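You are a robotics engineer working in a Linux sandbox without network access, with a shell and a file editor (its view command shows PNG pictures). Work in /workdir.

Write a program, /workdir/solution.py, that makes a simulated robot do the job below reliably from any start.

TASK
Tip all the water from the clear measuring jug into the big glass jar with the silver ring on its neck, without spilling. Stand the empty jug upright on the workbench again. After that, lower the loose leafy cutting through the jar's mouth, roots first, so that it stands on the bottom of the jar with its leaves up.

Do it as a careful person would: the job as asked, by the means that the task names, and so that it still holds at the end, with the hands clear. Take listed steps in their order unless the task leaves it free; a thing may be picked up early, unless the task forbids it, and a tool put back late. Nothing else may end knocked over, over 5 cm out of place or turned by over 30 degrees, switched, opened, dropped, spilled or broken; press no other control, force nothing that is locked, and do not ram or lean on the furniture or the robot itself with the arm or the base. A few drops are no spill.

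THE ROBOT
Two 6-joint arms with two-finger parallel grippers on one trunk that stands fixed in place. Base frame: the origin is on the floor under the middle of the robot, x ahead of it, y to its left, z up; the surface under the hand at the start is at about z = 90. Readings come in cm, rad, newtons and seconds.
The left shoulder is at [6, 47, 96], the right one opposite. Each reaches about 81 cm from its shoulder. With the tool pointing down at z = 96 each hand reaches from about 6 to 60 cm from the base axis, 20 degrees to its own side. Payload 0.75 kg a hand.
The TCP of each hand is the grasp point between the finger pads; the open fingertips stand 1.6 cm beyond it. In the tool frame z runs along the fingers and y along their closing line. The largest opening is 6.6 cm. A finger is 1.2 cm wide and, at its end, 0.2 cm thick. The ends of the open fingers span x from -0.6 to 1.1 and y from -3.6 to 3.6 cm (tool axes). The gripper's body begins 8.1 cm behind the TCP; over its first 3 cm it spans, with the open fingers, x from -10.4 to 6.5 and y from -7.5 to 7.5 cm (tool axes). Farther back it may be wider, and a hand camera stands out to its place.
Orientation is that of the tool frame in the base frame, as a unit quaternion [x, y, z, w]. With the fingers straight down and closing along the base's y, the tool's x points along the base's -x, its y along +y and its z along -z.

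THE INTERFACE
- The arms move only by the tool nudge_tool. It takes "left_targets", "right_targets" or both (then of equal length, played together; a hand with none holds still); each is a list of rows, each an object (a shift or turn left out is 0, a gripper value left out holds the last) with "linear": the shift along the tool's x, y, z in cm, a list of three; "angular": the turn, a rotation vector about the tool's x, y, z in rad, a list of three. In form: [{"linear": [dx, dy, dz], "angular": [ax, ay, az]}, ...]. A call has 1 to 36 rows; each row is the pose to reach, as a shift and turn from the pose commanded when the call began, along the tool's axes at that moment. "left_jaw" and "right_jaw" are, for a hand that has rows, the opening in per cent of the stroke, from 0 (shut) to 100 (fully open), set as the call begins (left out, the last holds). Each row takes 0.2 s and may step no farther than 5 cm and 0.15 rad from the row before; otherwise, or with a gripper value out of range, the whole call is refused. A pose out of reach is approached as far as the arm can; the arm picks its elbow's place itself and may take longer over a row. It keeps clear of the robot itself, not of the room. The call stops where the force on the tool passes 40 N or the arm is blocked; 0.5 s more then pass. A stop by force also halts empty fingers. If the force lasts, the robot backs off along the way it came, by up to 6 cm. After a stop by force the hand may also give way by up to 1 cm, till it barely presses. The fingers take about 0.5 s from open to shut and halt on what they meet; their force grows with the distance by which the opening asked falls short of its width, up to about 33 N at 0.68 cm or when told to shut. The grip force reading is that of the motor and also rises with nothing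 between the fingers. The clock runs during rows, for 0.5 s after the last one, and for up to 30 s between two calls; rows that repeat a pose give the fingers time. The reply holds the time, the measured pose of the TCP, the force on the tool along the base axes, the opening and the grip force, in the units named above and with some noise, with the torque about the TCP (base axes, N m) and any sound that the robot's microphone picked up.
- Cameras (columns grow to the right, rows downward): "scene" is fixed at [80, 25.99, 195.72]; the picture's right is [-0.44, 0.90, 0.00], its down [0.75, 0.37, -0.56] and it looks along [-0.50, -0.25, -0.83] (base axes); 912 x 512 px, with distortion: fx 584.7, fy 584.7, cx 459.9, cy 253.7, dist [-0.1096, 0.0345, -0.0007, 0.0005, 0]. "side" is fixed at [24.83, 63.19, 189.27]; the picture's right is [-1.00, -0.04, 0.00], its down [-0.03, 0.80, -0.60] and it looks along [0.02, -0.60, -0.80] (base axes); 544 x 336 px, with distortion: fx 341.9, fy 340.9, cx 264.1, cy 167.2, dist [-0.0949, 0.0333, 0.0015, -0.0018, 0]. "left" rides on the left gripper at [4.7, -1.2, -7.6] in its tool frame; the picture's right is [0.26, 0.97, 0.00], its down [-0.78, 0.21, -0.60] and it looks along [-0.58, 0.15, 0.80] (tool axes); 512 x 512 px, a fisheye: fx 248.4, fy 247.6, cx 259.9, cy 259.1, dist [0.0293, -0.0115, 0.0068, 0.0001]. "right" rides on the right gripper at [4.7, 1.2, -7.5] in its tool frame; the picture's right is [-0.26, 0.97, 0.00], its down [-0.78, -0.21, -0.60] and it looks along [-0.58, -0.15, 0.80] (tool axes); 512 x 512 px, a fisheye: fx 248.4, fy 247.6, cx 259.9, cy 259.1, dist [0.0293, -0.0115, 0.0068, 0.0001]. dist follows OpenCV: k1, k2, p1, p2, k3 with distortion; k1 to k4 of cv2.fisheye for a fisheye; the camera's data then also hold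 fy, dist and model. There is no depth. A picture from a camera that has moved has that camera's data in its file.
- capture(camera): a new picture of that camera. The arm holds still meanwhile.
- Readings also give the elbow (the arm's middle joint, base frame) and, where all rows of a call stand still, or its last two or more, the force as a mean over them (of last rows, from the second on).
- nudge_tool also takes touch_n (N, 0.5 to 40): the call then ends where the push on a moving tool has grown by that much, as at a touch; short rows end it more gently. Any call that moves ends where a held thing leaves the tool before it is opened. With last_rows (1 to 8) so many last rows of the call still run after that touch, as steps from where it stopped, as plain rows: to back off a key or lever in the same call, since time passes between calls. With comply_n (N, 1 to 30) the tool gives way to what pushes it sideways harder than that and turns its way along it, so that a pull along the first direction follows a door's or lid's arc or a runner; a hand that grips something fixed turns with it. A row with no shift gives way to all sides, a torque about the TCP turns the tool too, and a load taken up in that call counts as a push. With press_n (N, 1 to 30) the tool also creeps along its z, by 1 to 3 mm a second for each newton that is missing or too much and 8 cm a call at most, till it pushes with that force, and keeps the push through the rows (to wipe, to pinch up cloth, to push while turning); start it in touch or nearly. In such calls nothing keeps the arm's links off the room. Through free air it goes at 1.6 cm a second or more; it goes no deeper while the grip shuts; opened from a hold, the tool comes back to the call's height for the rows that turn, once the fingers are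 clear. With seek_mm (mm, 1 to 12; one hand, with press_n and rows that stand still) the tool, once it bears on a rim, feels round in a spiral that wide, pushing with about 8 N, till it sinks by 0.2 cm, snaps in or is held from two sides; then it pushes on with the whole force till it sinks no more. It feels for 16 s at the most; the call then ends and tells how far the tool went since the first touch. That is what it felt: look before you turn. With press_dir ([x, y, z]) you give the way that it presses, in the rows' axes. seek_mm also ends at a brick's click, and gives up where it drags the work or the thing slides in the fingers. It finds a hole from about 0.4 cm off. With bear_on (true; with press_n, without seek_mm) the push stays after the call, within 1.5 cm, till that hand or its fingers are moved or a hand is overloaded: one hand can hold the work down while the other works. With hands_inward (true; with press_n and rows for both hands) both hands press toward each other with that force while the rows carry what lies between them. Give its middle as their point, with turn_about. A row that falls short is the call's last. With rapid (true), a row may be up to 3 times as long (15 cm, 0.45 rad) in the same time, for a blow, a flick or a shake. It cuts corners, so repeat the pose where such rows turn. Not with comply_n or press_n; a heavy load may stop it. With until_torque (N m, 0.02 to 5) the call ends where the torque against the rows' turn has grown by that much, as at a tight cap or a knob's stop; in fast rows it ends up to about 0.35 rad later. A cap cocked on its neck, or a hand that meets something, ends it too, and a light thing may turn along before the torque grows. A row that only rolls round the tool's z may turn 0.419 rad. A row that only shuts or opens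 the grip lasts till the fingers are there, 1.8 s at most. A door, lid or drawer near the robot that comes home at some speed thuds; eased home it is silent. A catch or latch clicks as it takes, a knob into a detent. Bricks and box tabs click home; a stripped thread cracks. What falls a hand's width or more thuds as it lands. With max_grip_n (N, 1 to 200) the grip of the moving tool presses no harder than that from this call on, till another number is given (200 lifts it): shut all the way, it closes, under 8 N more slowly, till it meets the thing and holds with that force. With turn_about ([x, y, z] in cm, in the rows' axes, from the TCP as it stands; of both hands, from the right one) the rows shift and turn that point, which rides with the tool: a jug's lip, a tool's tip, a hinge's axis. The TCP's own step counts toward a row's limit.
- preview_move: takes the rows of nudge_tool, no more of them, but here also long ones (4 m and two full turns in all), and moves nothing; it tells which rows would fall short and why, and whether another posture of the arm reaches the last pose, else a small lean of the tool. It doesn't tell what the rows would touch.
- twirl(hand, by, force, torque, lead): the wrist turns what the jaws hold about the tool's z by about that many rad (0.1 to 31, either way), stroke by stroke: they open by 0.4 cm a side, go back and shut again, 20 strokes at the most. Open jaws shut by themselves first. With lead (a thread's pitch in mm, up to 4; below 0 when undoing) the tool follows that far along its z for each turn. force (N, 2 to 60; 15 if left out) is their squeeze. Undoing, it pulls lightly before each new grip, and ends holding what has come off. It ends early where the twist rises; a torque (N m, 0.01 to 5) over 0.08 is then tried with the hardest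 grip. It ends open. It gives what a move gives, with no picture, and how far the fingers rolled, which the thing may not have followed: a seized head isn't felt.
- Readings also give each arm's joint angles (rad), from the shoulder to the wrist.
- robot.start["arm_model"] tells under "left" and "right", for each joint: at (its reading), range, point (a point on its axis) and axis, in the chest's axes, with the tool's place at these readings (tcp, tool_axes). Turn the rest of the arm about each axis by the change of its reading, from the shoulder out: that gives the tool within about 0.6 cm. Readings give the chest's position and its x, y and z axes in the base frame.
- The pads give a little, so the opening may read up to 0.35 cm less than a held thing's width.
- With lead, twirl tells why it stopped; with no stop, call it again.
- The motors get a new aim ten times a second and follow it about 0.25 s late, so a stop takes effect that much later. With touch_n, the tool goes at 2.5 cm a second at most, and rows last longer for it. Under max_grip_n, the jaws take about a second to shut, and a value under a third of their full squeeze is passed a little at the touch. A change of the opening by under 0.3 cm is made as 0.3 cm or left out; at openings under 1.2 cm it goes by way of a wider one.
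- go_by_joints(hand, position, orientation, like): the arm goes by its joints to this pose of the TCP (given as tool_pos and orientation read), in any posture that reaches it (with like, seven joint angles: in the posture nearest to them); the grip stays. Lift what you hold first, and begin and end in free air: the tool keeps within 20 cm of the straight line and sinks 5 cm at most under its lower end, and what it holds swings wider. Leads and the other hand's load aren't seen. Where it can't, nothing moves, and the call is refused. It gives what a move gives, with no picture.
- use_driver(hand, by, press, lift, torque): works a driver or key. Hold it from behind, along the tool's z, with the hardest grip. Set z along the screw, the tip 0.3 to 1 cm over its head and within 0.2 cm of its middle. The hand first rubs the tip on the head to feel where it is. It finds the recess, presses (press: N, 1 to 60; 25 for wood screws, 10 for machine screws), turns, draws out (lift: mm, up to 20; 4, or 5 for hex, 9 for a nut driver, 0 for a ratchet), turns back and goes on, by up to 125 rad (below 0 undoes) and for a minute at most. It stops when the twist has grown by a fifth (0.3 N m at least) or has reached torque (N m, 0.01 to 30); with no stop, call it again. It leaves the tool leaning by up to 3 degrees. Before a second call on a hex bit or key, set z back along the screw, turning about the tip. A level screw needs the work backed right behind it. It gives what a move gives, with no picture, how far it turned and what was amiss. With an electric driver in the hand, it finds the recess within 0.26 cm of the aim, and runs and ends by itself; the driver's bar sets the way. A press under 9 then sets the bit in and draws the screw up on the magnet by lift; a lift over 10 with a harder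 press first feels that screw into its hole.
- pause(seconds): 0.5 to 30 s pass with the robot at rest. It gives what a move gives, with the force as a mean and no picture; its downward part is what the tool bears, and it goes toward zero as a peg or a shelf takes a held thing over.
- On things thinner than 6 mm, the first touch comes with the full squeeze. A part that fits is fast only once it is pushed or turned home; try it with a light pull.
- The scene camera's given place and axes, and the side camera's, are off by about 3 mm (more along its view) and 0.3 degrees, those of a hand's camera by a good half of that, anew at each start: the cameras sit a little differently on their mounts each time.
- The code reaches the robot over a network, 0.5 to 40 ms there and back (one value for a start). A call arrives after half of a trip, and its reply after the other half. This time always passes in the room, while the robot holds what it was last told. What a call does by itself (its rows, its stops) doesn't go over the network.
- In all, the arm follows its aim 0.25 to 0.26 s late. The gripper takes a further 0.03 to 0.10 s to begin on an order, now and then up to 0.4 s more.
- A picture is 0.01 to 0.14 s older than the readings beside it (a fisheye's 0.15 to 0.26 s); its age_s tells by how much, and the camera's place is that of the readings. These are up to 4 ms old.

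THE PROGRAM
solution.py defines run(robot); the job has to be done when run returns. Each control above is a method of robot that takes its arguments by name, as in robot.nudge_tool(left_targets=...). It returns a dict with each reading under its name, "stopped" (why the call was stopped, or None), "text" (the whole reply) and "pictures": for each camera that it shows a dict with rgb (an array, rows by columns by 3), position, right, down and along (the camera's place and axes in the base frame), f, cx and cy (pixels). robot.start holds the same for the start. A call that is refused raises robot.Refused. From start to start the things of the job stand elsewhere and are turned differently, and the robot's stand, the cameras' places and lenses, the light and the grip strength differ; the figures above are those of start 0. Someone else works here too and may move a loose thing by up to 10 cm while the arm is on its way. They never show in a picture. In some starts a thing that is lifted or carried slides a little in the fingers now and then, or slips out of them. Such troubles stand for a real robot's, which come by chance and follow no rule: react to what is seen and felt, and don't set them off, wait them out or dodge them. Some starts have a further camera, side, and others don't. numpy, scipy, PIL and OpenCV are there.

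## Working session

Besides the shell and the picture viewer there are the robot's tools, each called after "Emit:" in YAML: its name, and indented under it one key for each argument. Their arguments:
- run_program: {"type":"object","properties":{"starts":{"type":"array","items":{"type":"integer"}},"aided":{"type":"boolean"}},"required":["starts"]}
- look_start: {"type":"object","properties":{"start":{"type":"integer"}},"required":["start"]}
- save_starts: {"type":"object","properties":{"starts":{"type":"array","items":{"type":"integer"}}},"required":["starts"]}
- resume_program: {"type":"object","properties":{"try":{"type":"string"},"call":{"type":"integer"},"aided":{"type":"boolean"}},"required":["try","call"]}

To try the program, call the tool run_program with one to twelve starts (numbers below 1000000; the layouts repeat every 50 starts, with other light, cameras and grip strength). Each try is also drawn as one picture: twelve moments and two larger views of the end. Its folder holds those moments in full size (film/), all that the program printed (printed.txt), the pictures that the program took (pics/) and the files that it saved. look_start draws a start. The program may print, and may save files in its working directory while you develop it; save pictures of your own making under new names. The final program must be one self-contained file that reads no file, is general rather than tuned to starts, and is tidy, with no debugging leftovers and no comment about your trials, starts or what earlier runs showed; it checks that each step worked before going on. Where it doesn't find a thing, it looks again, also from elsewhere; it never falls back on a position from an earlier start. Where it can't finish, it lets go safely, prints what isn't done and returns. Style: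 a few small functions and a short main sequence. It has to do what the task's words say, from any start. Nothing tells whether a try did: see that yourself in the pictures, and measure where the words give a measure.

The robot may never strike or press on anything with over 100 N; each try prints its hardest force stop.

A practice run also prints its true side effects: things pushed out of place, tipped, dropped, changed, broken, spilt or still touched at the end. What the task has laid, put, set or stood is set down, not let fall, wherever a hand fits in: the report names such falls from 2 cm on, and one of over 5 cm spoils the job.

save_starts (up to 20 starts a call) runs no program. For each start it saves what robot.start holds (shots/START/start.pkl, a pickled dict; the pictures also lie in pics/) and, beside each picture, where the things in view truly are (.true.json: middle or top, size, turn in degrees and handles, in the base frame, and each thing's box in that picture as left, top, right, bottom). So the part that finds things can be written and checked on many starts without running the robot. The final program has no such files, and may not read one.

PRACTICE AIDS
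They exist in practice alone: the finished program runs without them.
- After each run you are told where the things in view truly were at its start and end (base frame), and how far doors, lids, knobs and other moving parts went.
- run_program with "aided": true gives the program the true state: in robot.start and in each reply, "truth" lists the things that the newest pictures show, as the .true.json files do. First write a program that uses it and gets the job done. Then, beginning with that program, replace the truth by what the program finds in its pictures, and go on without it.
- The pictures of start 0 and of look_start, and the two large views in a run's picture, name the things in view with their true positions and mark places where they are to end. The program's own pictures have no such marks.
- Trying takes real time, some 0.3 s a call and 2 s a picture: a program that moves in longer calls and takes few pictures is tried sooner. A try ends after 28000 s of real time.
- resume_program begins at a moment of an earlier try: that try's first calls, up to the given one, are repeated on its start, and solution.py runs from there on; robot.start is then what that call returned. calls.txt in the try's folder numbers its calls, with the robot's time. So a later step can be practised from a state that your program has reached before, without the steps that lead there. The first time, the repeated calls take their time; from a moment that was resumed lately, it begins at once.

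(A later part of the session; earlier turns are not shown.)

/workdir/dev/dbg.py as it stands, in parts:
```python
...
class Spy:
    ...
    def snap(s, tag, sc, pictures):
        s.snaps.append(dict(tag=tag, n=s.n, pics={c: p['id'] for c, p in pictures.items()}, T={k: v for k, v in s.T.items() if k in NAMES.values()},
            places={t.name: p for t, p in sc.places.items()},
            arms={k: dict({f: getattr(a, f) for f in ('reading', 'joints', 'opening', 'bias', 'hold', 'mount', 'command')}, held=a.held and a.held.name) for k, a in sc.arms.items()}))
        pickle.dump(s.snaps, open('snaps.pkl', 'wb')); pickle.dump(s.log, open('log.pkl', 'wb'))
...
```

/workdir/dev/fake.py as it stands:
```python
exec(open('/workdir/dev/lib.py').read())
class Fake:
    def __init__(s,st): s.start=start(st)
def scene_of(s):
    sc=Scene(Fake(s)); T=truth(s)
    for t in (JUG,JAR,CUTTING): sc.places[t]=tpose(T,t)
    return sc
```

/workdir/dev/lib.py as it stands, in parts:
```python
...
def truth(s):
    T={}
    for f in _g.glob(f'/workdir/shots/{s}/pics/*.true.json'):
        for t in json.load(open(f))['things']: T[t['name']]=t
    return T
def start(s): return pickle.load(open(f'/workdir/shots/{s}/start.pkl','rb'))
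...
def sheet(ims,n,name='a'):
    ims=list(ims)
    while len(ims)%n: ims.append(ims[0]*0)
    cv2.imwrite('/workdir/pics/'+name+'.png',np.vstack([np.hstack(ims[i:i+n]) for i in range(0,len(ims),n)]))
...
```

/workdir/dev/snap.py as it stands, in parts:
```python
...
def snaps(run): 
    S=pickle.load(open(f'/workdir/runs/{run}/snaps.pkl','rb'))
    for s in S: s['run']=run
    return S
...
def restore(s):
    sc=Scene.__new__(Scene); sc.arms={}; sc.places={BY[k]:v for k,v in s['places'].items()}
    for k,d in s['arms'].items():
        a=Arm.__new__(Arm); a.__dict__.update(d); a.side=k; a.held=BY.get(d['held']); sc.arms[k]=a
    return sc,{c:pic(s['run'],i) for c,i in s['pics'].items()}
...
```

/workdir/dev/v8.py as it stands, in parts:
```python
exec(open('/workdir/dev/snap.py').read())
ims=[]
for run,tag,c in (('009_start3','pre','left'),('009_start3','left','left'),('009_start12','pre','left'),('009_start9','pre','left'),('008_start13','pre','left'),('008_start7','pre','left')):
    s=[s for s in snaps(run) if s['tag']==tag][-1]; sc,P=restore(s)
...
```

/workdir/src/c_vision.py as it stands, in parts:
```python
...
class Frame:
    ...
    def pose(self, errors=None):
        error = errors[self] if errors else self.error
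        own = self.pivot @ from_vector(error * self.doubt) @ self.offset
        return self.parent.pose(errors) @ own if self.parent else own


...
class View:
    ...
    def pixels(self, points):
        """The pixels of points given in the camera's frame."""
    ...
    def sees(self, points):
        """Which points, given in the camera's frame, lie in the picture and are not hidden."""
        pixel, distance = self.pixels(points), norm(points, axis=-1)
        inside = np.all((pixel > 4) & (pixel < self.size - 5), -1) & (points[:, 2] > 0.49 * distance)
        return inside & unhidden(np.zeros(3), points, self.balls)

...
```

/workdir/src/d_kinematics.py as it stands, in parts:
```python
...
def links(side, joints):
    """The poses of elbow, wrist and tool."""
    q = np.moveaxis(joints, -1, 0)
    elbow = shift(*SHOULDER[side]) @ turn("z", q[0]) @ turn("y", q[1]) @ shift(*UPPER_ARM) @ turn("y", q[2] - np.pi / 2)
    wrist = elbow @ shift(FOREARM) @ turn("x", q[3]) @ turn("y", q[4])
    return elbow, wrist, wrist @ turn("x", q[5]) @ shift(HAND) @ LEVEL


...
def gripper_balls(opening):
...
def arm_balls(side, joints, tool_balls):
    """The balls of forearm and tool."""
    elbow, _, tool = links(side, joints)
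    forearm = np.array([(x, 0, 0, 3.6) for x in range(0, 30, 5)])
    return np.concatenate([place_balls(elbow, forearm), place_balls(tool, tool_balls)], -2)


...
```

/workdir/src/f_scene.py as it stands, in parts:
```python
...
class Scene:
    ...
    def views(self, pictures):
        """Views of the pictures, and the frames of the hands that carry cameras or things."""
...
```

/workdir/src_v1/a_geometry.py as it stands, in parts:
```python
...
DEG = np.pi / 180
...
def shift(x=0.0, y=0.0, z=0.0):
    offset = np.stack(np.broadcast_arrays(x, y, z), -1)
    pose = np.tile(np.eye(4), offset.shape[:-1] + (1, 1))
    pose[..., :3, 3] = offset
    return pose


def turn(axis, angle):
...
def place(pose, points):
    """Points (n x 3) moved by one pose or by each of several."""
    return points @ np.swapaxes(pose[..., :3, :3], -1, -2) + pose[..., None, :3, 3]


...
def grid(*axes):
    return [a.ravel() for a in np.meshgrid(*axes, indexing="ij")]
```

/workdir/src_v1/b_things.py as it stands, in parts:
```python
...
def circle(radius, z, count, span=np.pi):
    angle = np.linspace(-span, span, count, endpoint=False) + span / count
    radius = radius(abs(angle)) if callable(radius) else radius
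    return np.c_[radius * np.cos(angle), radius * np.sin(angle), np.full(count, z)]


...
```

View /workdir/pics/a.png

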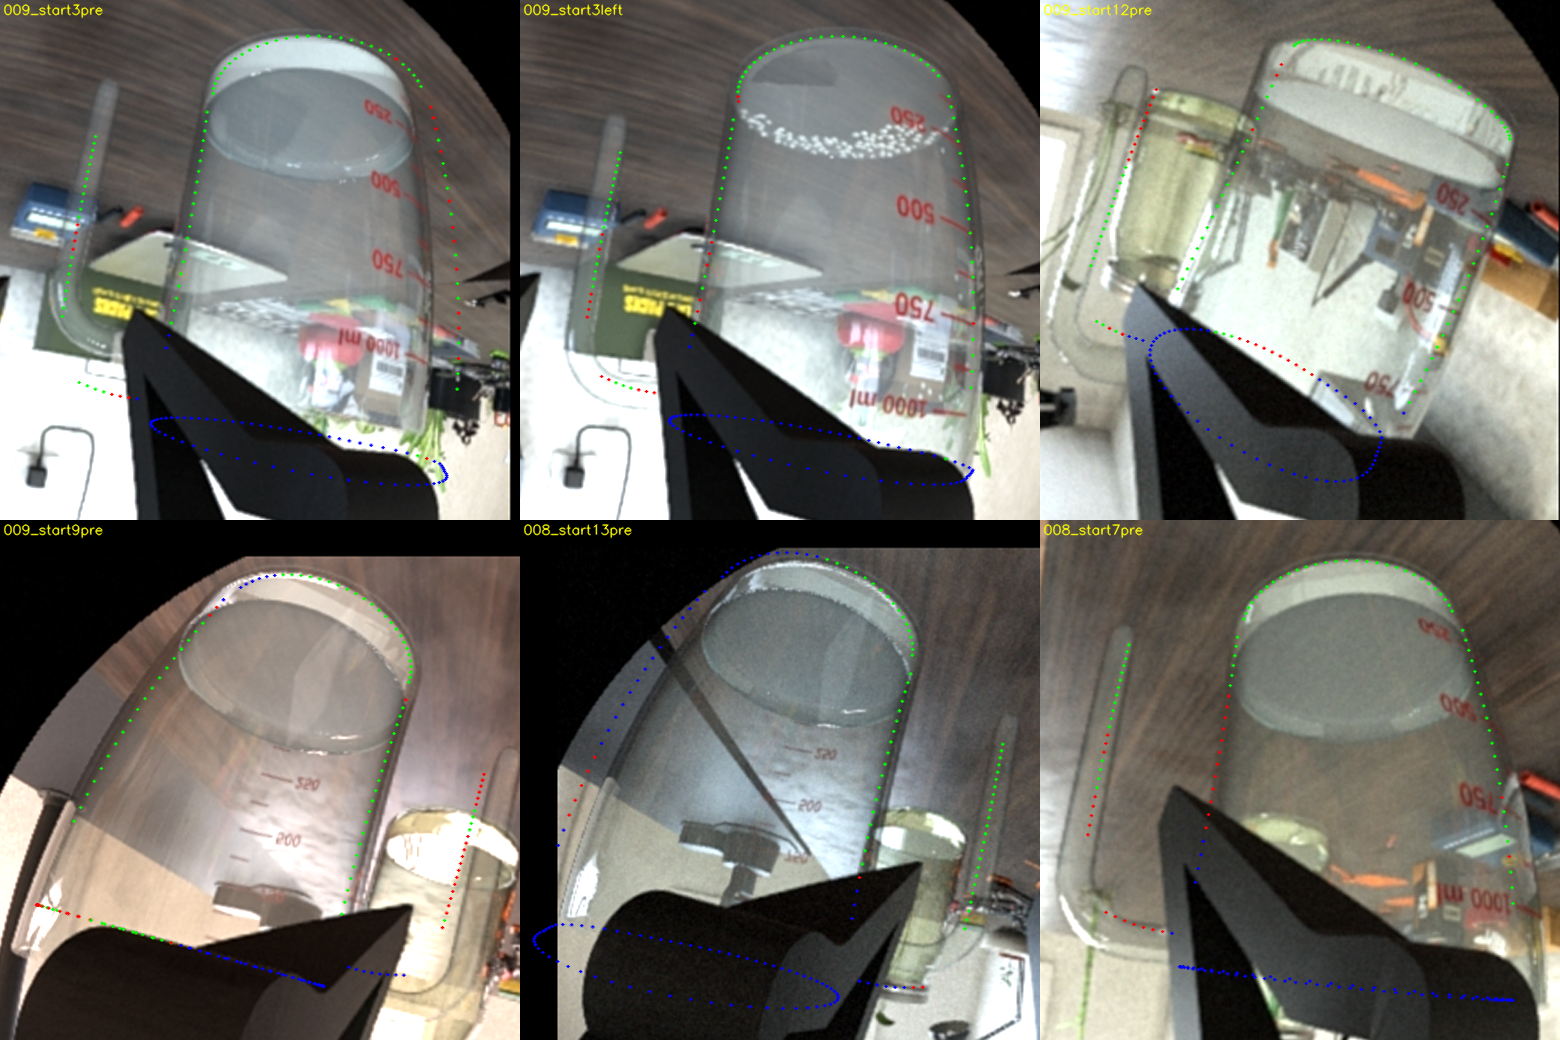

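```bash
cd /workdir; ls runs/009_start3/pics | head -20; ls shots/3/pics; python - <<'E'
exec(open('/workdir/dev/fake.py').read())
for s in (3,7):
  sc=scene_of(s); V,_=sc.views(start(s)['pictures'])
  for c in V:
    for t in json.load(open(f'/workdir/shots/{s}/pics/000_{c}.true.json'))['things']:
        if 'size' not in t or 'box' not in t or 'centre' not in t: print(c,t); continue
        C=np.array(list(product((-.5,.5),repeat=3)))*t['size']; P=place(shift(*t['centre'])@turn('z',t['yaw']*DEG),C)
        U=V[c].pixels(place(inv(V[c].frame.pose()),P)); print(c,t['name'],t['box'],np.r_[U.min(0),U.max(0)].round(0))
E
```

```text
000_left.json
000_left.png
000_right.json
000_right.png
000_scene.json
000_scene.png
000_side.json
000_side.png
013_scene.json
013_scene.png
014_side.json
014_side.png
015_left.json
015_left.png
016_right.json
016_right.png
018_left.json
018_left.png
019_scene.json
019_scene.png
000_left.json
000_left.png
000_left.true.json
000_right.json
000_right.png
000_right.true.json
000_scene.json
000_scene.png
000_scene.true.json
000_side.json
000_side.png
000_side.true.json
scene measuring jug [392, 331, 454, 413] [377. 314. 472. 439.]
scene big mason jar [427, 253, 469, 332] [417. 242. 478. 337.]
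scene {'name': 'workbench top', 'top': [58.5, -23.0, 90.0], 'size': [124.0, 69.0], 'yaw': -90.0}
scene pothos cutting [480, 199, 541, 294] [472. 176. 555. 317.]
scene {'name': 'mason jar', 'top': [40.7, -2.7, 90.4], 'size': [6.4, 6.4], 'yaw': -111.0}
scene bottle opener [274, 512, 309, 523] [273. 507. 310. 520.]
scene {'name': 'key ring', 'centre': [38.7, 57.5, 90.3], 'moves': 'turns', 'axis': [0.56, -0.83, 0.0], 'pivot': [37.8, 56.9, 90.4], 'now': -0.5, 'shut_open': [-5.0, 150.0], 'box': [264, 511, 277, 524]}
scene {'name': 'case clip', 'centre': [47.8, 57.1, 91.3], 'handles': [[47.7, 57.1, 90.8]], 'moves': 'turns', 'axis': [-0.01, 1.0, 0.0], 'pivot': [48.2, 57.2, 92.1], 'now': -0.0, 'shut_open': [0.0, 90.0], 'box': [227, 477, 246, 498]}
scene pliers [495, 195, 518, 228] [485. 191. 526. 227.]
scene 4 mm heat-shrink tube [236, 458, 253, 471] [236. 454. 253. 467.]
scene 4 mm heat-shrink tube [234, 460, 249, 471] [234. 456. 250. 469.]
scene 4 mm heat-shrink tube [232, 461, 249, 473] [232. 457. 249. 470.]
scene 4 mm heat-shrink tube [230, 463, 246, 474] [231. 459. 247. 472.]
scene 4 mm heat-shrink tube [229, 464, 245, 476] [229. 460. 245. 473.]
scene 4 mm heat-shrink tube [227, 465, 243, 478] [228. 462. 244. 475.]
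scene 4 mm heat-shrink tube [226, 468, 242, 479] [226. 463. 243. 476.]
right {'name': 'measuring jug', 'centre': [30.6, 19.7, 97.2], 'size': [17.3, 12.0, 14.5], 'yaw': -82.0, 'tilt': 0, 'foot_top_z': [90.0, 104.5], 'handles': [[31.8, 11.7, 98.0]]}
right big mason jar [483, 115, 549, 213] [483. 137. 602. 246.]
right {'name': 'workbench top', 'top': [58.5, -23.0, 90.0], 'size': [124.0, 69.0], 'yaw': -90.0}
right pothos cutting [435, 129, 549, 217] [409.  73. 672. 306.]
right {'name': 'mason jar', 'top': [40.7, -2.7, 90.4], 'size': [6.4, 6.4], 'yaw': -111.0}
right {'name': 'bottle opener', 'centre': [35.5, 55.4, 90.6], 'size': [6.3, 1.9, 1.2], 'yaw': -146.0, 'tilt': 0, 'foot_top_z': [90.0, 91.2]}
right {'name': 'key ring', 'centre': [38.7, 57.5, 90.3], 'moves': 'turns', 'axis': [0.56, -0.83, 0.0], 'pivot': [37.8, 56.9, 90.4], 'now': -0.5, 'shut_open': [-5.0, 150.0]}
right {'name': 'case clip', 'centre': [47.8, 57.1, 91.3], 'handles': [[47.7, 57.1, 90.8]], 'moves': 'turns', 'axis': [-0.01, 1.0, 0.0], 'pivot': [48.2, 57.2, 92.1], 'now': -0.0, 'shut_open': [0.0, 90.0]}
right pliers [237, 238, 333, 279] [227. 246. 332. 290.]
right {'name': '4 mm heat-shrink tube', 'centre': [50.8, 52.6, 90.7], 'size': [0.3, 4.3, 0.3], 'yaw': -90.0, 'tilt': 0, 'foot_top_z': [90.5, 90.8]}
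right {'name': '4 mm heat-shrink tube', 'centre': [51.0, 53.1, 90.7], 'size': [0.3, 4.3, 0.3], 'yaw': -90.0, 'tilt': 0, 'foot_top_z': [90.5, 90.8]}
right {'name': '4 mm heat-shrink tube', 'centre': [51.1, 53.5, 90.7], 'size': [0.3, 4.3, 0.3], 'yaw': -90.0, 'tilt': 0, 'foot_top_z': [90.5, 90.8]}
right {'name': '4 mm heat-shrink tube', 'centre': [51.0, 53.9, 90.7], 'size': [0.3, 4.3, 0.3], 'yaw': -90.0, 'tilt': 0, 'foot_top_z': [90.5, 90.8]}
right {'name': '4 mm heat-shrink tube', 'centre': [51.1, 54.3, 90.7], 'size': [0.3, 4.3, 0.3], 'yaw': -90.0, 'tilt': 0, 'foot_top_z': [90.5, 90.8]}
right {'name': '4 mm heat-shrink tube', 'centre': [51.0, 54.7, 90.7], 'size': [0.3, 4.3, 0.3], 'yaw': -90.0, 'tilt': 0, 'foot_top_z': [90.5, 90.8]}
right {'name': '4 mm heat-shrink tube', 'centre': [50.9, 55.1, 90.7], 'size': [0.3, 4.3, 0.3], 'yaw': -89.0, 'tilt': 0, 'foot_top_z': [90.5, 90.8]}
left measuring jug [-29, 41, 129, 217] [-44.  59. 129. 192.]
left big mason jar [-30, 151, 11, 230] [-94. 136.  14. 247.]
left {'name': 'workbench top', 'top': [58.5, -23.0, 90.0], 'size': [124.0, 69.0], 'yaw': -90.0}
left {'name': 'pothos cutting', 'centre': [33.5, -18.7, 103.9], 'size': [15.9, 10.2, 27.8], 'yaw': -19.0, 'tilt': 0, 'foot_top_z': [90.0, 117.8]}
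left {'name': 'mason jar', 'top': [40.7, -2.7, 90.4], 'size': [6.4, 6.4], 'yaw': -111.0}
left bottle opener [288, 173, 308, 213] [295. 168. 320. 214.]
left {'name': 'key ring', 'centre': [38.7, 57.5, 90.3], 'moves': 'turns', 'axis': [0.56, -0.83, 0.0], 'pivot': [37.8, 56.9, 90.4], 'now': -0.5, 'shut_open': [-5.0, 150.0], 'box': [297, 208, 315, 222]}
left {'name': 'case clip', 'centre': [47.8, 57.1, 91.3], 'handles': [[47.7, 57.1, 90.8]], 'moves': 'turns', 'axis': [-0.01, 1.0, 0.0], 'pivot': [48.2, 57.2, 92.1], 'now': -0.0, 'shut_open': [0.0, 90.0], 'box': [276, 262, 300, 273]}
left {'name': 'pliers', 'centre': [51.4, -49.1, 90.8], 'size': [17.3, 4.0, 1.6], 'yaw': -90.0, 'tilt': 1, 'foot_top_z': [89.8, 91.7], 'handles': [[52.2, -45.1, 90.7]]}
left {'name': '4 mm heat-shrink tube', 'centre': [50.8, 52.6, 90.7], 'size': [0.3, 4.3, 0.3], 'yaw': -90.0, 'tilt': 0, 'foot_top_z': [90.5, 90.8]}
left {'name': '4 mm heat-shrink tube', 'centre': [51.0, 53.1, 90.7], 'size': [0.3, 4.3, 0.3], 'yaw': -90.0, 'tilt': 0, 'foot_top_z': [90.5, 90.8]}
left {'name': '4 mm heat-shrink tube', 'centre': [51.1, 53.5, 90.7], 'size': [0.3, 4.3, 0.3], 'yaw': -90.0, 'tilt': 0, 'foot_top_z': [90.5, 90.8]}
left {'name': '4 mm heat-shrink tube', 'centre': [51.0, 53.9, 90.7], 'size': [0.3, 4.3, 0.3], 'yaw': -90.0, 'tilt': 0, 'foot_top_z': [90.5, 90.8]}
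left {'name': '4 mm heat-shrink tube', 'centre': [51.1, 54.3, 90.7], 'size': [0.3, 4.3, 0.3], 'yaw': -90.0, 'tilt': 0, 'foot_top_z': [90.5, 90.8]}
left {'name': '4 mm heat-shrink tube', 'centre': [51.0, 54.7, 90.7], 'size': [0.3, 4.3, 0.3], 'yaw': -90.0, 'tilt': 0, 'foot_top_z': [90.5, 90.8]}
left {'name': '4 mm heat-shrink tube', 'centre': [50.9, 55.1, 90.7], 'size': [0.3, 4.3, 0.3], 'yaw': -89.0, 'tilt': 0, 'foot_top_z': [90.5, 90.8]}
side measuring jug [278, 222, 340, 294] [264. 207. 354. 310.]
side big mason jar [201, 186, 240, 252] [196. 180. 245. 258.]
side {'name': 'workbench top', 'top': [58.5, -23.0, 90.0], 'size': [124.0, 69.0], 'yaw': -90.0}
side pothos cutting [184, 116, 233, 210] [173. 110. 243. 216.]
side {'name': 'mason jar', 'top': [40.7, -2.7, 90.4], 'size': [6.4, 6.4], 'yaw': -111.0}
side {'name': 'bottle opener', 'centre': [35.5, 55.4, 90.6], 'size': [6.3, 1.9, 1.2], 'yaw': -146.0, 'tilt': 0, 'foot_top_z': [90.0, 91.2]}
side {'name': 'key ring', 'centre': [38.7, 57.5, 90.3], 'moves': 'turns', 'axis': [0.56, -0.83, 0.0], 'pivot': [37.8, 56.9, 90.4], 'now': -0.5, 'shut_open': [-5.0, 150.0]}
side {'name': 'case clip', 'centre': [47.8, 57.1, 91.3], 'handles': [[47.7, 57.1, 90.8]], 'moves': 'turns', 'axis': [-0.01, 1.0, 0.0], 'pivot': [48.2, 57.2, 92.1], 'now': -0.0, 'shut_open': [0.0, 90.0]}
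side pliers [109, 159, 137, 184] [107. 155. 138. 188.]
side {'name': '4 mm heat-shrink tube', 'centre': [50.8, 52.6, 90.7], 'size': [0.3, 4.3, 0.3], 'yaw': -90.0, 'tilt': 0, 'foot_top_z': [90.5, 90.8]}
side {'name': '4 mm heat-shrink tube', 'centre': [51.0, 53.1, 90.7], 'size': [0.3, 4.3, 0.3], 'yaw': -90.0, 'tilt': 0, 'foot_top_z': [90.5, 90.8]}
side {'name': '4 mm heat-shrink tube', 'centre': [51.1, 53.5, 90.7], 'size': [0.3, 4.3, 0.3], 'yaw': -90.0, 'tilt': 0, 'foot_top_z': [90.5, 90.8]}
side {'name': '4 mm heat-shrink tube', 'centre': [51.0, 53.9, 90.7], 'size': [0.3, 4.3, 0.3], 'yaw': -90.0, 'tilt': 0, 'foot_top_z': [90.5, 90.8]}
side {'name': '4 mm heat-shrink tube', 'centre': [51.1, 54.3, 90.7], 'size': [0.3, 4.3, 0.3], 'yaw': -90.0, 'tilt': 0, 'foot_top_z': [90.5, 90.8]}
side {'name': '4 mm heat-shrink tube', 'centre': [51.0, 54.7, 90.7], 'size': [0.3, 4.3, 0.3], 'yaw': -90.0, 'tilt': 0, 'foot_top_z': [90.5, 90.8]}
side {'name': '4 mm heat-shrink tube', 'centre': [50.9, 55.1, 90.7], 'size': [0.3, 4.3, 0.3], 'yaw': -89.0, 'tilt': 0, 'foot_top_z': [90.5, 90.8]}
scene measuring jug [479, 361, 572, 479] [455. 339. 599. 504.]
scene big mason jar [367, 298, 429, 406] [356. 289. 436. 417.]
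scene {'name': 'workbench top', 'top': [58.5, -23.0, 90.0], 'size': [124.0, 69.0], 'yaw': -90.0}
scene pothos cutting [312, 147, 374, 280] [309. 132. 376. 288.]
scene {'name': 'mason jar', 'top': [43.3, 2.6, 90.4], 'size': [6.4, 6.4], 'yaw': 167.0}
scene {'name': 'bottle opener', 'centre': [35.5, 55.4, 90.6], 'size': [6.3, 1.9, 1.2], 'yaw': -146.0, 'tilt': 0, 'foot_top_z': [90.0, 91.2]}
scene {'name': 'key ring', 'centre': [38.7, 57.5, 90.3], 'moves': 'turns', 'axis': [0.56, -0.83, 0.0], 'pivot': [37.8, 56.9, 90.4], 'now': -0.5, 'shut_open': [-5.0, 150.0]}
scene {'name': 'case clip', 'centre': [47.8, 57.1, 91.3], 'handles': [[47.7, 57.1, 90.8]], 'moves': 'turns', 'axis': [-0.01, 1.0, 0.0], 'pivot': [48.2, 57.2, 92.1], 'now': -0.0, 'shut_open': [0.0, 90.0]}
scene pliers [239, 237, 278, 275] [236. 233. 279. 282.]
scene {'name': '4 mm heat-shrink tube', 'centre': [51.0, 53.1, 90.7], 'size': [0.3, 4.3, 0.3], 'yaw': -90.0, 'tilt': 0, 'foot_top_z': [90.5, 90.8]}
scene {'name': '4 mm heat-shrink tube', 'centre': [51.1, 54.3, 90.7], 'size': [0.3, 4.3, 0.3], 'yaw': -90.0, 'tilt': 0, 'foot_top_z': [90.5, 90.8]}
scene {'name': '4 mm heat-shrink tube', 'centre': [51.0, 54.7, 90.7], 'size': [0.3, 4.3, 0.3], 'yaw': -90.0, 'tilt': 0, 'foot_top_z': [90.5, 90.8]}
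scene {'name': '4 mm heat-shrink tube', 'centre': [51.1, 56.4, 90.7], 'size': [0.3, 4.3, 0.3], 'yaw': -90.0, 'tilt': 0, 'foot_top_z': [90.5, 90.8]}
scene {'name': '4 mm heat-shrink tube', 'centre': [50.8, 57.2, 90.7], 'size': [0.3, 4.3, 0.3], 'yaw': -89.0, 'tilt': 0, 'foot_top_z': [90.5, 90.8]}
scene {'name': '4 mm heat-shrink tube', 'centre': [51.1, 58.0, 90.7], 'size': [0.3, 4.3, 0.3], 'yaw': -90.0, 'tilt': 0, 'foot_top_z': [90.5, 90.8]}
scene {'name': '4 mm heat-shrink tube', 'centre': [50.9, 59.3, 90.7], 'size': [0.3, 4.3, 0.3], 'yaw': -90.0, 'tilt': 0, 'foot_top_z': [90.5, 90.8]}
right {'name': 'measuring jug', 'centre': [33.7, 24.4, 97.2], 'size': [17.3, 12.0, 14.5], 'yaw': -178.0, 'tilt': 0, 'foot_top_z': [90.0, 104.5], 'handles': [[25.7, 24.1, 98.0]]}
right big mason jar [505, 151, 550, 227] [499. 152. 609. 250.]
right {'name': 'workbench top', 'top': [58.5, -23.0, 90.0], 'size': [124.0, 69.0], 'yaw': -90.0}
right pothos cutting [332, 117, 484, 348] [285. 100. 599. 361.]
right {'name': 'mason jar', 'top': [43.3, 2.6, 90.4], 'size': [6.4, 6.4], 'yaw': 167.0}
right {'name': 'bottle opener', 'centre': [35.5, 55.4, 90.6], 'size': [6.3, 1.9, 1.2], 'yaw': -146.0, 'tilt': 0, 'foot_top_z': [90.0, 91.2]}
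right {'name': 'key ring', 'centre': [38.7, 57.5, 90.3], 'moves': 'turns', 'axis': [0.56, -0.83, 0.0], 'pivot': [37.8, 56.9, 90.4], 'now': -0.5, 'shut_open': [-5.0, 150.0]}
right {'name': 'case clip', 'centre': [47.8, 57.1, 91.3], 'handles': [[47.7, 57.1, 90.8]], 'moves': 'turns', 'axis': [-0.01, 1.0, 0.0], 'pivot': [48.2, 57.2, 92.1], 'now': -0.0, 'shut_open': [0.0, 90.0]}
right pliers [236, 247, 334, 283] [228. 246. 333. 291.]
right {'name': '4 mm heat-shrink tube', 'centre': [51.0, 53.1, 90.7], 'size': [0.3, 4.3, 0.3], 'yaw': -90.0, 'tilt': 0, 'foot_top_z': [90.5, 90.8]}
right {'name': '4 mm heat-shrink tube', 'centre': [51.1, 54.3, 90.7], 'size': [0.3, 4.3, 0.3], 'yaw': -90.0, 'tilt': 0, 'foot_top_z': [90.5, 90.8]}
right {'name': '4 mm heat-shrink tube', 'centre': [51.0, 54.7, 90.7], 'size': [0.3, 4.3, 0.3], 'yaw': -90.0, 'tilt': 0, 'foot_top_z': [90.5, 90.8]}
right {'name': '4 mm heat-shrink tube', 'centre': [51.1, 56.4, 90.7], 'size': [0.3, 4.3, 0.3], 'yaw': -90.0, 'tilt': 0, 'foot_top_z': [90.5, 90.8]}
right {'name': '4 mm heat-shrink tube', 'centre': [50.8, 57.2, 90.7], 'size': [0.3, 4.3, 0.3], 'yaw': -89.0, 'tilt': 0, 'foot_top_z': [90.5, 90.8]}
right {'name': '4 mm heat-shrink tube', 'centre': [51.1, 58.0, 90.7], 'size': [0.3, 4.3, 0.3], 'yaw': -90.0, 'tilt': 0, 'foot_top_z': [90.5, 90.8]}
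right {'name': '4 mm heat-shrink tube', 'centre': [50.9, 59.3, 90.7], 'size': [0.3, 4.3, 0.3], 'yaw': -90.0, 'tilt': 0, 'foot_top_z': [90.5, 90.8]}
left measuring jug [-24, 44, 142, 219] [-12.  74. 142. 247.]
left big mason jar [-29, 161, 24, 212] [-80. 151.  30. 265.]
left {'name': 'workbench top', 'top': [58.5, -23.0, 90.0], 'size': [124.0, 69.0], 'yaw': -90.0}
left {'name': 'pothos cutting', 'centre': [34.2, -35.6, 103.9], 'size': [15.9, 10.2, 27.8], 'yaw': 67.0, 'tilt': 0, 'foot_top_z': [90.0, 117.8]}
left {'name': 'mason jar', 'top': [43.3, 2.6, 90.4], 'size': [6.4, 6.4], 'yaw': 167.0}
left bottle opener [284, 160, 306, 201] [293. 168. 318. 214.]
left {'name': 'key ring', 'centre': [38.7, 57.5, 90.3], 'moves': 'turns', 'axis': [0.56, -0.83, 0.0], 'pivot': [37.8, 56.9, 90.4], 'now': -0.5, 'shut_open': [-5.0, 150.0], 'box': [295, 196, 311, 211]}
left {'name': 'case clip', 'centre': [47.8, 57.1, 91.3], 'handles': [[47.7, 57.1, 90.8]], 'moves': 'turns', 'axis': [-0.01, 1.0, 0.0], 'pivot': [48.2, 57.2, 92.1], 'now': -0.0, 'shut_open': [0.0, 90.0], 'box': [273, 252, 298, 260]}
left {'name': 'pliers', 'centre': [51.4, -49.1, 90.8], 'size': [17.3, 4.0, 1.6], 'yaw': -90.0, 'tilt': 1, 'foot_top_z': [89.8, 91.7], 'handles': [[52.2, -45.1, 90.7]]}
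left {'name': '4 mm heat-shrink tube', 'centre': [51.0, 53.1, 90.7], 'size': [0.3, 4.3, 0.3], 'yaw': -90.0, 'tilt': 0, 'foot_top_z': [90.5, 90.8]}
left {'name': '4 mm heat-shrink tube', 'centre': [51.1, 54.3, 90.7], 'size': [0.3, 4.3, 0.3], 'yaw': -90.0, 'tilt': 0, 'foot_top_z': [90.5, 90.8]}
left {'name': '4 mm heat-shrink tube', 'centre': [51.0, 54.7, 90.7], 'size': [0.3, 4.3, 0.3], 'yaw': -90.0, 'tilt': 0, 'foot_top_z': [90.5, 90.8]}
left {'name': '4 mm heat-shrink tube', 'centre': [51.1, 56.4, 90.7], 'size': [0.3, 4.3, 0.3], 'yaw': -90.0, 'tilt': 0, 'foot_top_z': [90.5, 90.8]}
left {'name': '4 mm heat-shrink tube', 'centre': [50.8, 57.2, 90.7], 'size': [0.3, 4.3, 0.3], 'yaw': -89.0, 'tilt': 0, 'foot_top_z': [90.5, 90.8]}
left {'name': '4 mm heat-shrink tube', 'centre': [51.1, 58.0, 90.7], 'size': [0.3, 4.3, 0.3], 'yaw': -90.0, 'tilt': 0, 'foot_top_z': [90.5, 90.8]}
left {'name': '4 mm heat-shrink tube', 'centre': [50.9, 59.3, 90.7], 'size': [0.3, 4.3, 0.3], 'yaw': -90.0, 'tilt': 0, 'foot_top_z': [90.5, 90.8]}
side measuring jug [181, 224, 241, 292] [169. 217. 254. 313.]
side big mason jar [222, 171, 255, 229] [215. 164. 262. 235.]
side {'name': 'workbench top', 'top': [58.5, -23.0, 90.0], 'size': [124.0, 69.0], 'yaw': -90.0}
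side pothos cutting [309, 102, 344, 182] [298.  97. 359. 187.]
side {'name': 'mason jar', 'top': [43.3, 2.6, 90.4], 'size': [6.4, 6.4], 'yaw': 167.0}
side {'name': 'bottle opener', 'centre': [35.5, 55.4, 90.6], 'size': [6.3, 1.9, 1.2], 'yaw': -146.0, 'tilt': 0, 'foot_top_z': [90.0, 91.2]}
side {'name': 'key ring', 'centre': [38.7, 57.5, 90.3], 'moves': 'turns', 'axis': [0.56, -0.83, 0.0], 'pivot': [37.8, 56.9, 90.4], 'now': -0.5, 'shut_open': [-5.0, 150.0]}
side {'name': 'case clip', 'centre': [47.8, 57.1, 91.3], 'handles': [[47.7, 57.1, 90.8]], 'moves': 'turns', 'axis': [-0.01, 1.0, 0.0], 'pivot': [48.2, 57.2, 92.1], 'now': -0.0, 'shut_open': [0.0, 90.0], 'box': [67, 329, 86, 345]}
side pliers [294, 132, 312, 153] [288. 131. 317. 154.]
side 4 mm heat-shrink tube [80, 314, 91, 325] [ 81. 313.  91. 325.]
side 4 mm heat-shrink tube [76, 317, 86, 328] [ 76. 316.  87. 328.]
side 4 mm heat-shrink tube [74, 318, 86, 330] [ 75. 318.  86. 329.]
side 4 mm heat-shrink tube [68, 322, 78, 334] [ 68. 322.  79. 334.]
side 4 mm heat-shrink tube [66, 326, 76, 337] [ 66. 326.  77. 338.]
side 4 mm heat-shrink tube [62, 327, 71, 338] [ 62. 327.  73. 339.]
side 4 mm heat-shrink tube [58, 332, 68, 344] [ 58. 332.  68. 344.]
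```

```bash
cd /workdir; python - <<'E'
exec(open('/workdir/dev/snap.py').read())
for run in ('008_start13','008_start7','009_start3','009_start12','009_start9','009_start21'):
    try: S=snaps(run)
    except Exception as e: continue
    T=truth(int(run.split('start')[1])); last={k:T[k]['centre'] for k in NAMES.values()}
    for s in S:
        for k in NAMES.values():
            c=s['T'][k]['centre']
            if norm(np.subtract(c,last[k]))>.35 and not any(a['held'] and a['held'] in k for a in s['arms'].values()): print(run,s['tag'],s['n'],k,last[k],c)
            last[k]=c
E
grep -il "moved\|someone" runs/*/* 2>/dev/null | head; ls runs/009_start3
```

```text
008_start13 at 12 measuring jug [38.0, 30.2, 97.2] [37.9, 29.5, 97.2]
008_start7 at 11 measuring jug [33.7, 24.4, 97.2] [33.9, 24.0, 97.2]
008_start7 left 60 measuring jug [34.2, 23.6, 98.2] [32.2, 18.3, 94.8]
009_start3 tilt54 44 big mason jar [40.7, -2.7, 98.7] [41.1, -2.5, 98.9]
009_start3 tilt78 50 big mason jar [41.1, -2.5, 98.9] [40.7, -2.7, 98.7]
009_start3 left 68 measuring jug [30.6, 19.7, 97.5] [30.6, 19.9, 97.2]
009_start3 cend 141 pothos cutting [36.9, 0.4, 104.3] [37.3, 0.3, 104.3]
009_start12 tilt54 42 big mason jar [44.3, -1.6, 98.7] [45.1, -1.2, 99.0]
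009_start12 tilt78 48 big mason jar [45.1, -1.2, 99.0] [44.4, -1.5, 98.7]
009_start12 copen 135 pothos cutting [42.1, 1.1, 106.4] [42.3, 2.7, 104.3]
runs/005_start4/printed.txt
runs/007_start18/solution.py
runs/008_start13/solution.py
runs/008_start7/solution.py
runs/009_start12/solution.py
runs/009_start21/printed.txt
runs/009_start21/solution.py
runs/009_start3/solution.py
runs/009_start9/printed.txt
runs/009_start9/solution.py
calls.txt
film
film.png
log.pkl
pics
printed.txt
snaps.pkl
solution.py
```

```bash
cd /workdir; grep -ih "moved\|someone" runs/*/printed.txt | cut -c1-200 | head -5; tail -8 runs/008_start7/printed.txt | cut -c1-220; python - <<'E'
import cv2,glob,numpy as np
F=sorted(glob.glob('/workdir/runs/008_start7/pics/*.png'))[-6:]; print(F)
ims=[cv2.resize(cv2.imread(f)[:,-512-150:-150] if 'scene' in f else cv2.imread(f),(400,400)) for f in F]
cv2.imwrite('/workdir/pics/a.png',np.vstack([np.hstack(ims[:3]),np.hstack(ims[3:])]))
E
```

```text
Refused: it found no way there; nothing moved
Refused: it found no way there; nothing moved
Refused: it found no way there; nothing moved
no [0.47 0.32 0.99 1.3  1.44 1.87] [ 40.12  -8.27 125.89] it found no way there; nothing moved
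no [0.47 0.32 0.99 1.3  1.44 1.87] [ 40.12  -8.27 125.89] it found no way there; nothing moved
49 drained tool in jug vs plan [ 0.07 -1.62 -2.03  2.91  2.89 -1.03] w 0.91 lag [-0.19  0.39  1.15] lip [-0.64 -0.48 18.92] ([37.9, -0.2, 118.8], 24.0, 102, 108.8)
      jug true vs belief [ 2.27  0.19 -0.55 11.35 -3.48 -2.24]
52 above tool in jug vs plan [-1.5   0.02 -0.49 -1.26 14.21 -0.54] w 0.88 lag [ 0.28 -0.19  0.64] lip [-2.93 25.01 19.44] ([31.3, 26.2, 103.0], 178.0, 13, 94.0)
      jug true vs belief [-0.12  3.53  1.1  25.58 -0.05  0.03]
54 low tool in jug vs plan [-1.23 -0.11  0.53 -1.4  39.79 -0.19] w 0.86 lag [ 0.39 -0.36  0.55] lip [-1.12 24.95 15.2 ] ([33.7, 24.2, 98.7], 179.0, 26, 89.5)
      jug true vs belief [ -1.01  -4.69   3.68 -48.91   5.37  -2.3 ]
56 down tool in jug vs plan [-0.31 -0.25 -0.72  2.61 -9.09 -4.97] w 0.85 lag [ 0.2  -0.22  0.41] lip [-1.14 15.23 13.6 ] ([34.2, 23.6, 98.2], 178.0, 49, 88.3)
60 left ([32.2, 18.3, 94.8], 174.0, 86, 85.1) ([43.3, 2.6, 98.7], 167.0, 0, 90.0)
['/workdir/runs/008_start7/pics/055_left.png', '/workdir/runs/008_start7/pics/060_scene.png', '/workdir/runs/008_start7/pics/062_scene.png', '/workdir/runs/008_start7/pics/064_scene.png', '/workdir/runs/008_start7/pics/067_scene.png', '/workdir/runs/008_start7/pics/068_left.png']
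```

View /workdir/pics/a.png

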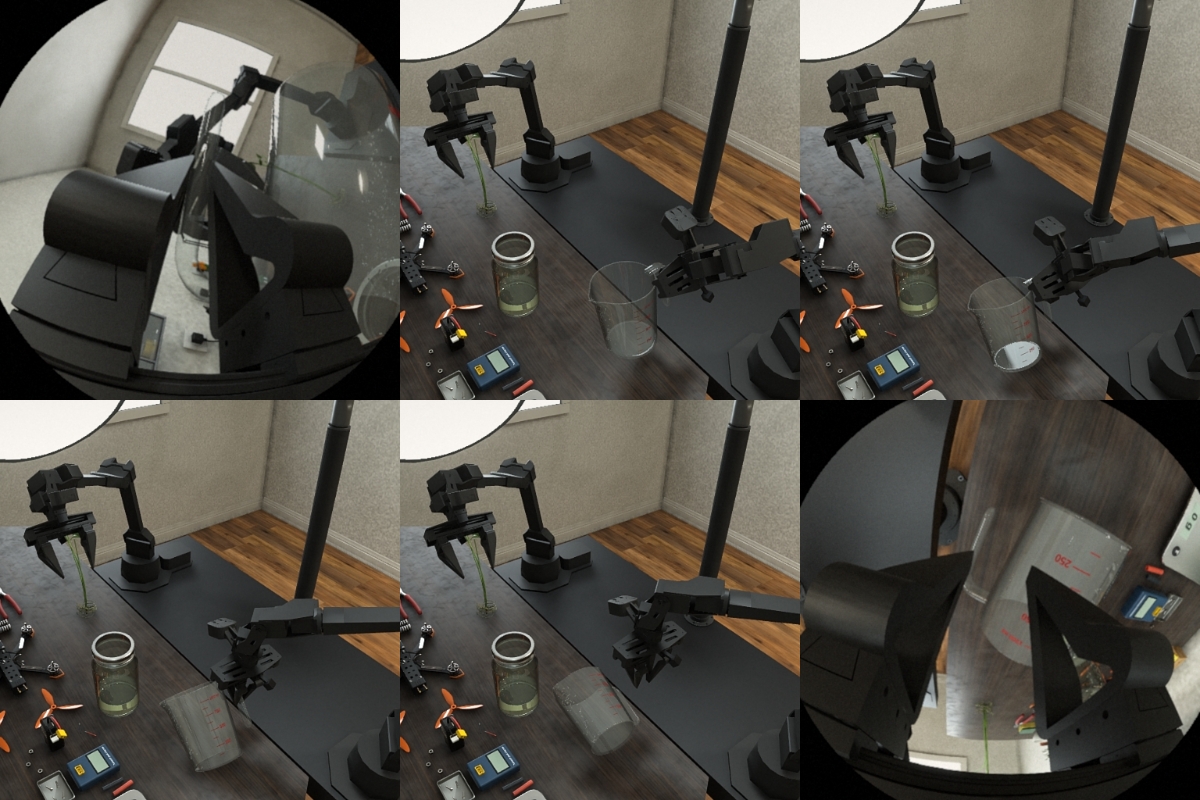

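```bash
cd /workdir; cat > dev/v9.py <<'E'
exec(open('/workdir/dev/snap.py').read())
ims=[]
for run,tag,c in (('009_start3','pre','left'),('009_start3','up','left'),('009_start3','tilt40','right')):
    s=[s for s in snaps(run) if s['tag']==tag][-1]; sc,P=restore(s); V=sc.views(P)[0][c]
    a,b=grid(np.arange(0,1.1,.022),np.arange(0,6.283,.035)); D=np.c_[np.sin(a)*np.cos(b),np.sin(a)*np.sin(b),np.cos(a)]*20
    o=np.clip(P[c]['rgb'][...,::-1]*1.6,0,255).astype(np.uint8).copy()
    for p,v in zip(V.pixels(D),V.sees(D)):
        if not v: cv2.circle(o,(int(p[0]),int(p[1])),1,(0,0,255),-1)
    ims.append(o[:400])
sheet(ims,3)
for j in ([0,-.34,1.58,0,1.9,0],[0,-.5,1.42,0,1.9,0],[0,-.55,1.3,0,1.9,0],[-.6,-.45,1.2,0,1.85,0],[-.75,-.15,.95,0,2.0,0]):
    T=links('left',np.array(j,float))[2]; print(j,T[:3,3],T[:3,2],(lambda b:(b[:,2]-b[:,3]).min())(arm_balls('left',np.array(j,float),gripper_balls(6.6))), T[:3,3]+T[:3,2]*(97-T[2,3])/T[2,2])
E
python dev/v9.py
```

```text
[0, -0.34, 1.58, 0, 1.9, 0] [ 30.02  47.   116.04] [ 0.  0. -1.] 114.44413816384642 [30.05 47.   97.  ]
[0, -0.5, 1.42, 0, 1.9, 0] [ 27.03  47.   124.41] [ 0.32  0.   -0.95] 121.58485306679223 [36.16 47.   97.  ]
[0, -0.55, 1.3, 0, 1.9, 0] [ 25.28  47.   129.04] [ 0.47  0.   -0.88] 121.0909515462119 [42.43 47.   97.  ]
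[-0.6, -0.45, 1.2, 0, 1.85, 0] [ 25.03  33.98 130.44] [ 0.43 -0.29 -0.86] 122.00580765388324 [41.64 22.62 97.  ]
[-0.75, -0.15, 0.95, 0, 2.0, 0] [ 27.67  26.81 128.64] [ 0.25 -0.23 -0.94] 122.95378360762393 [35.9  19.14 97.  ]
```

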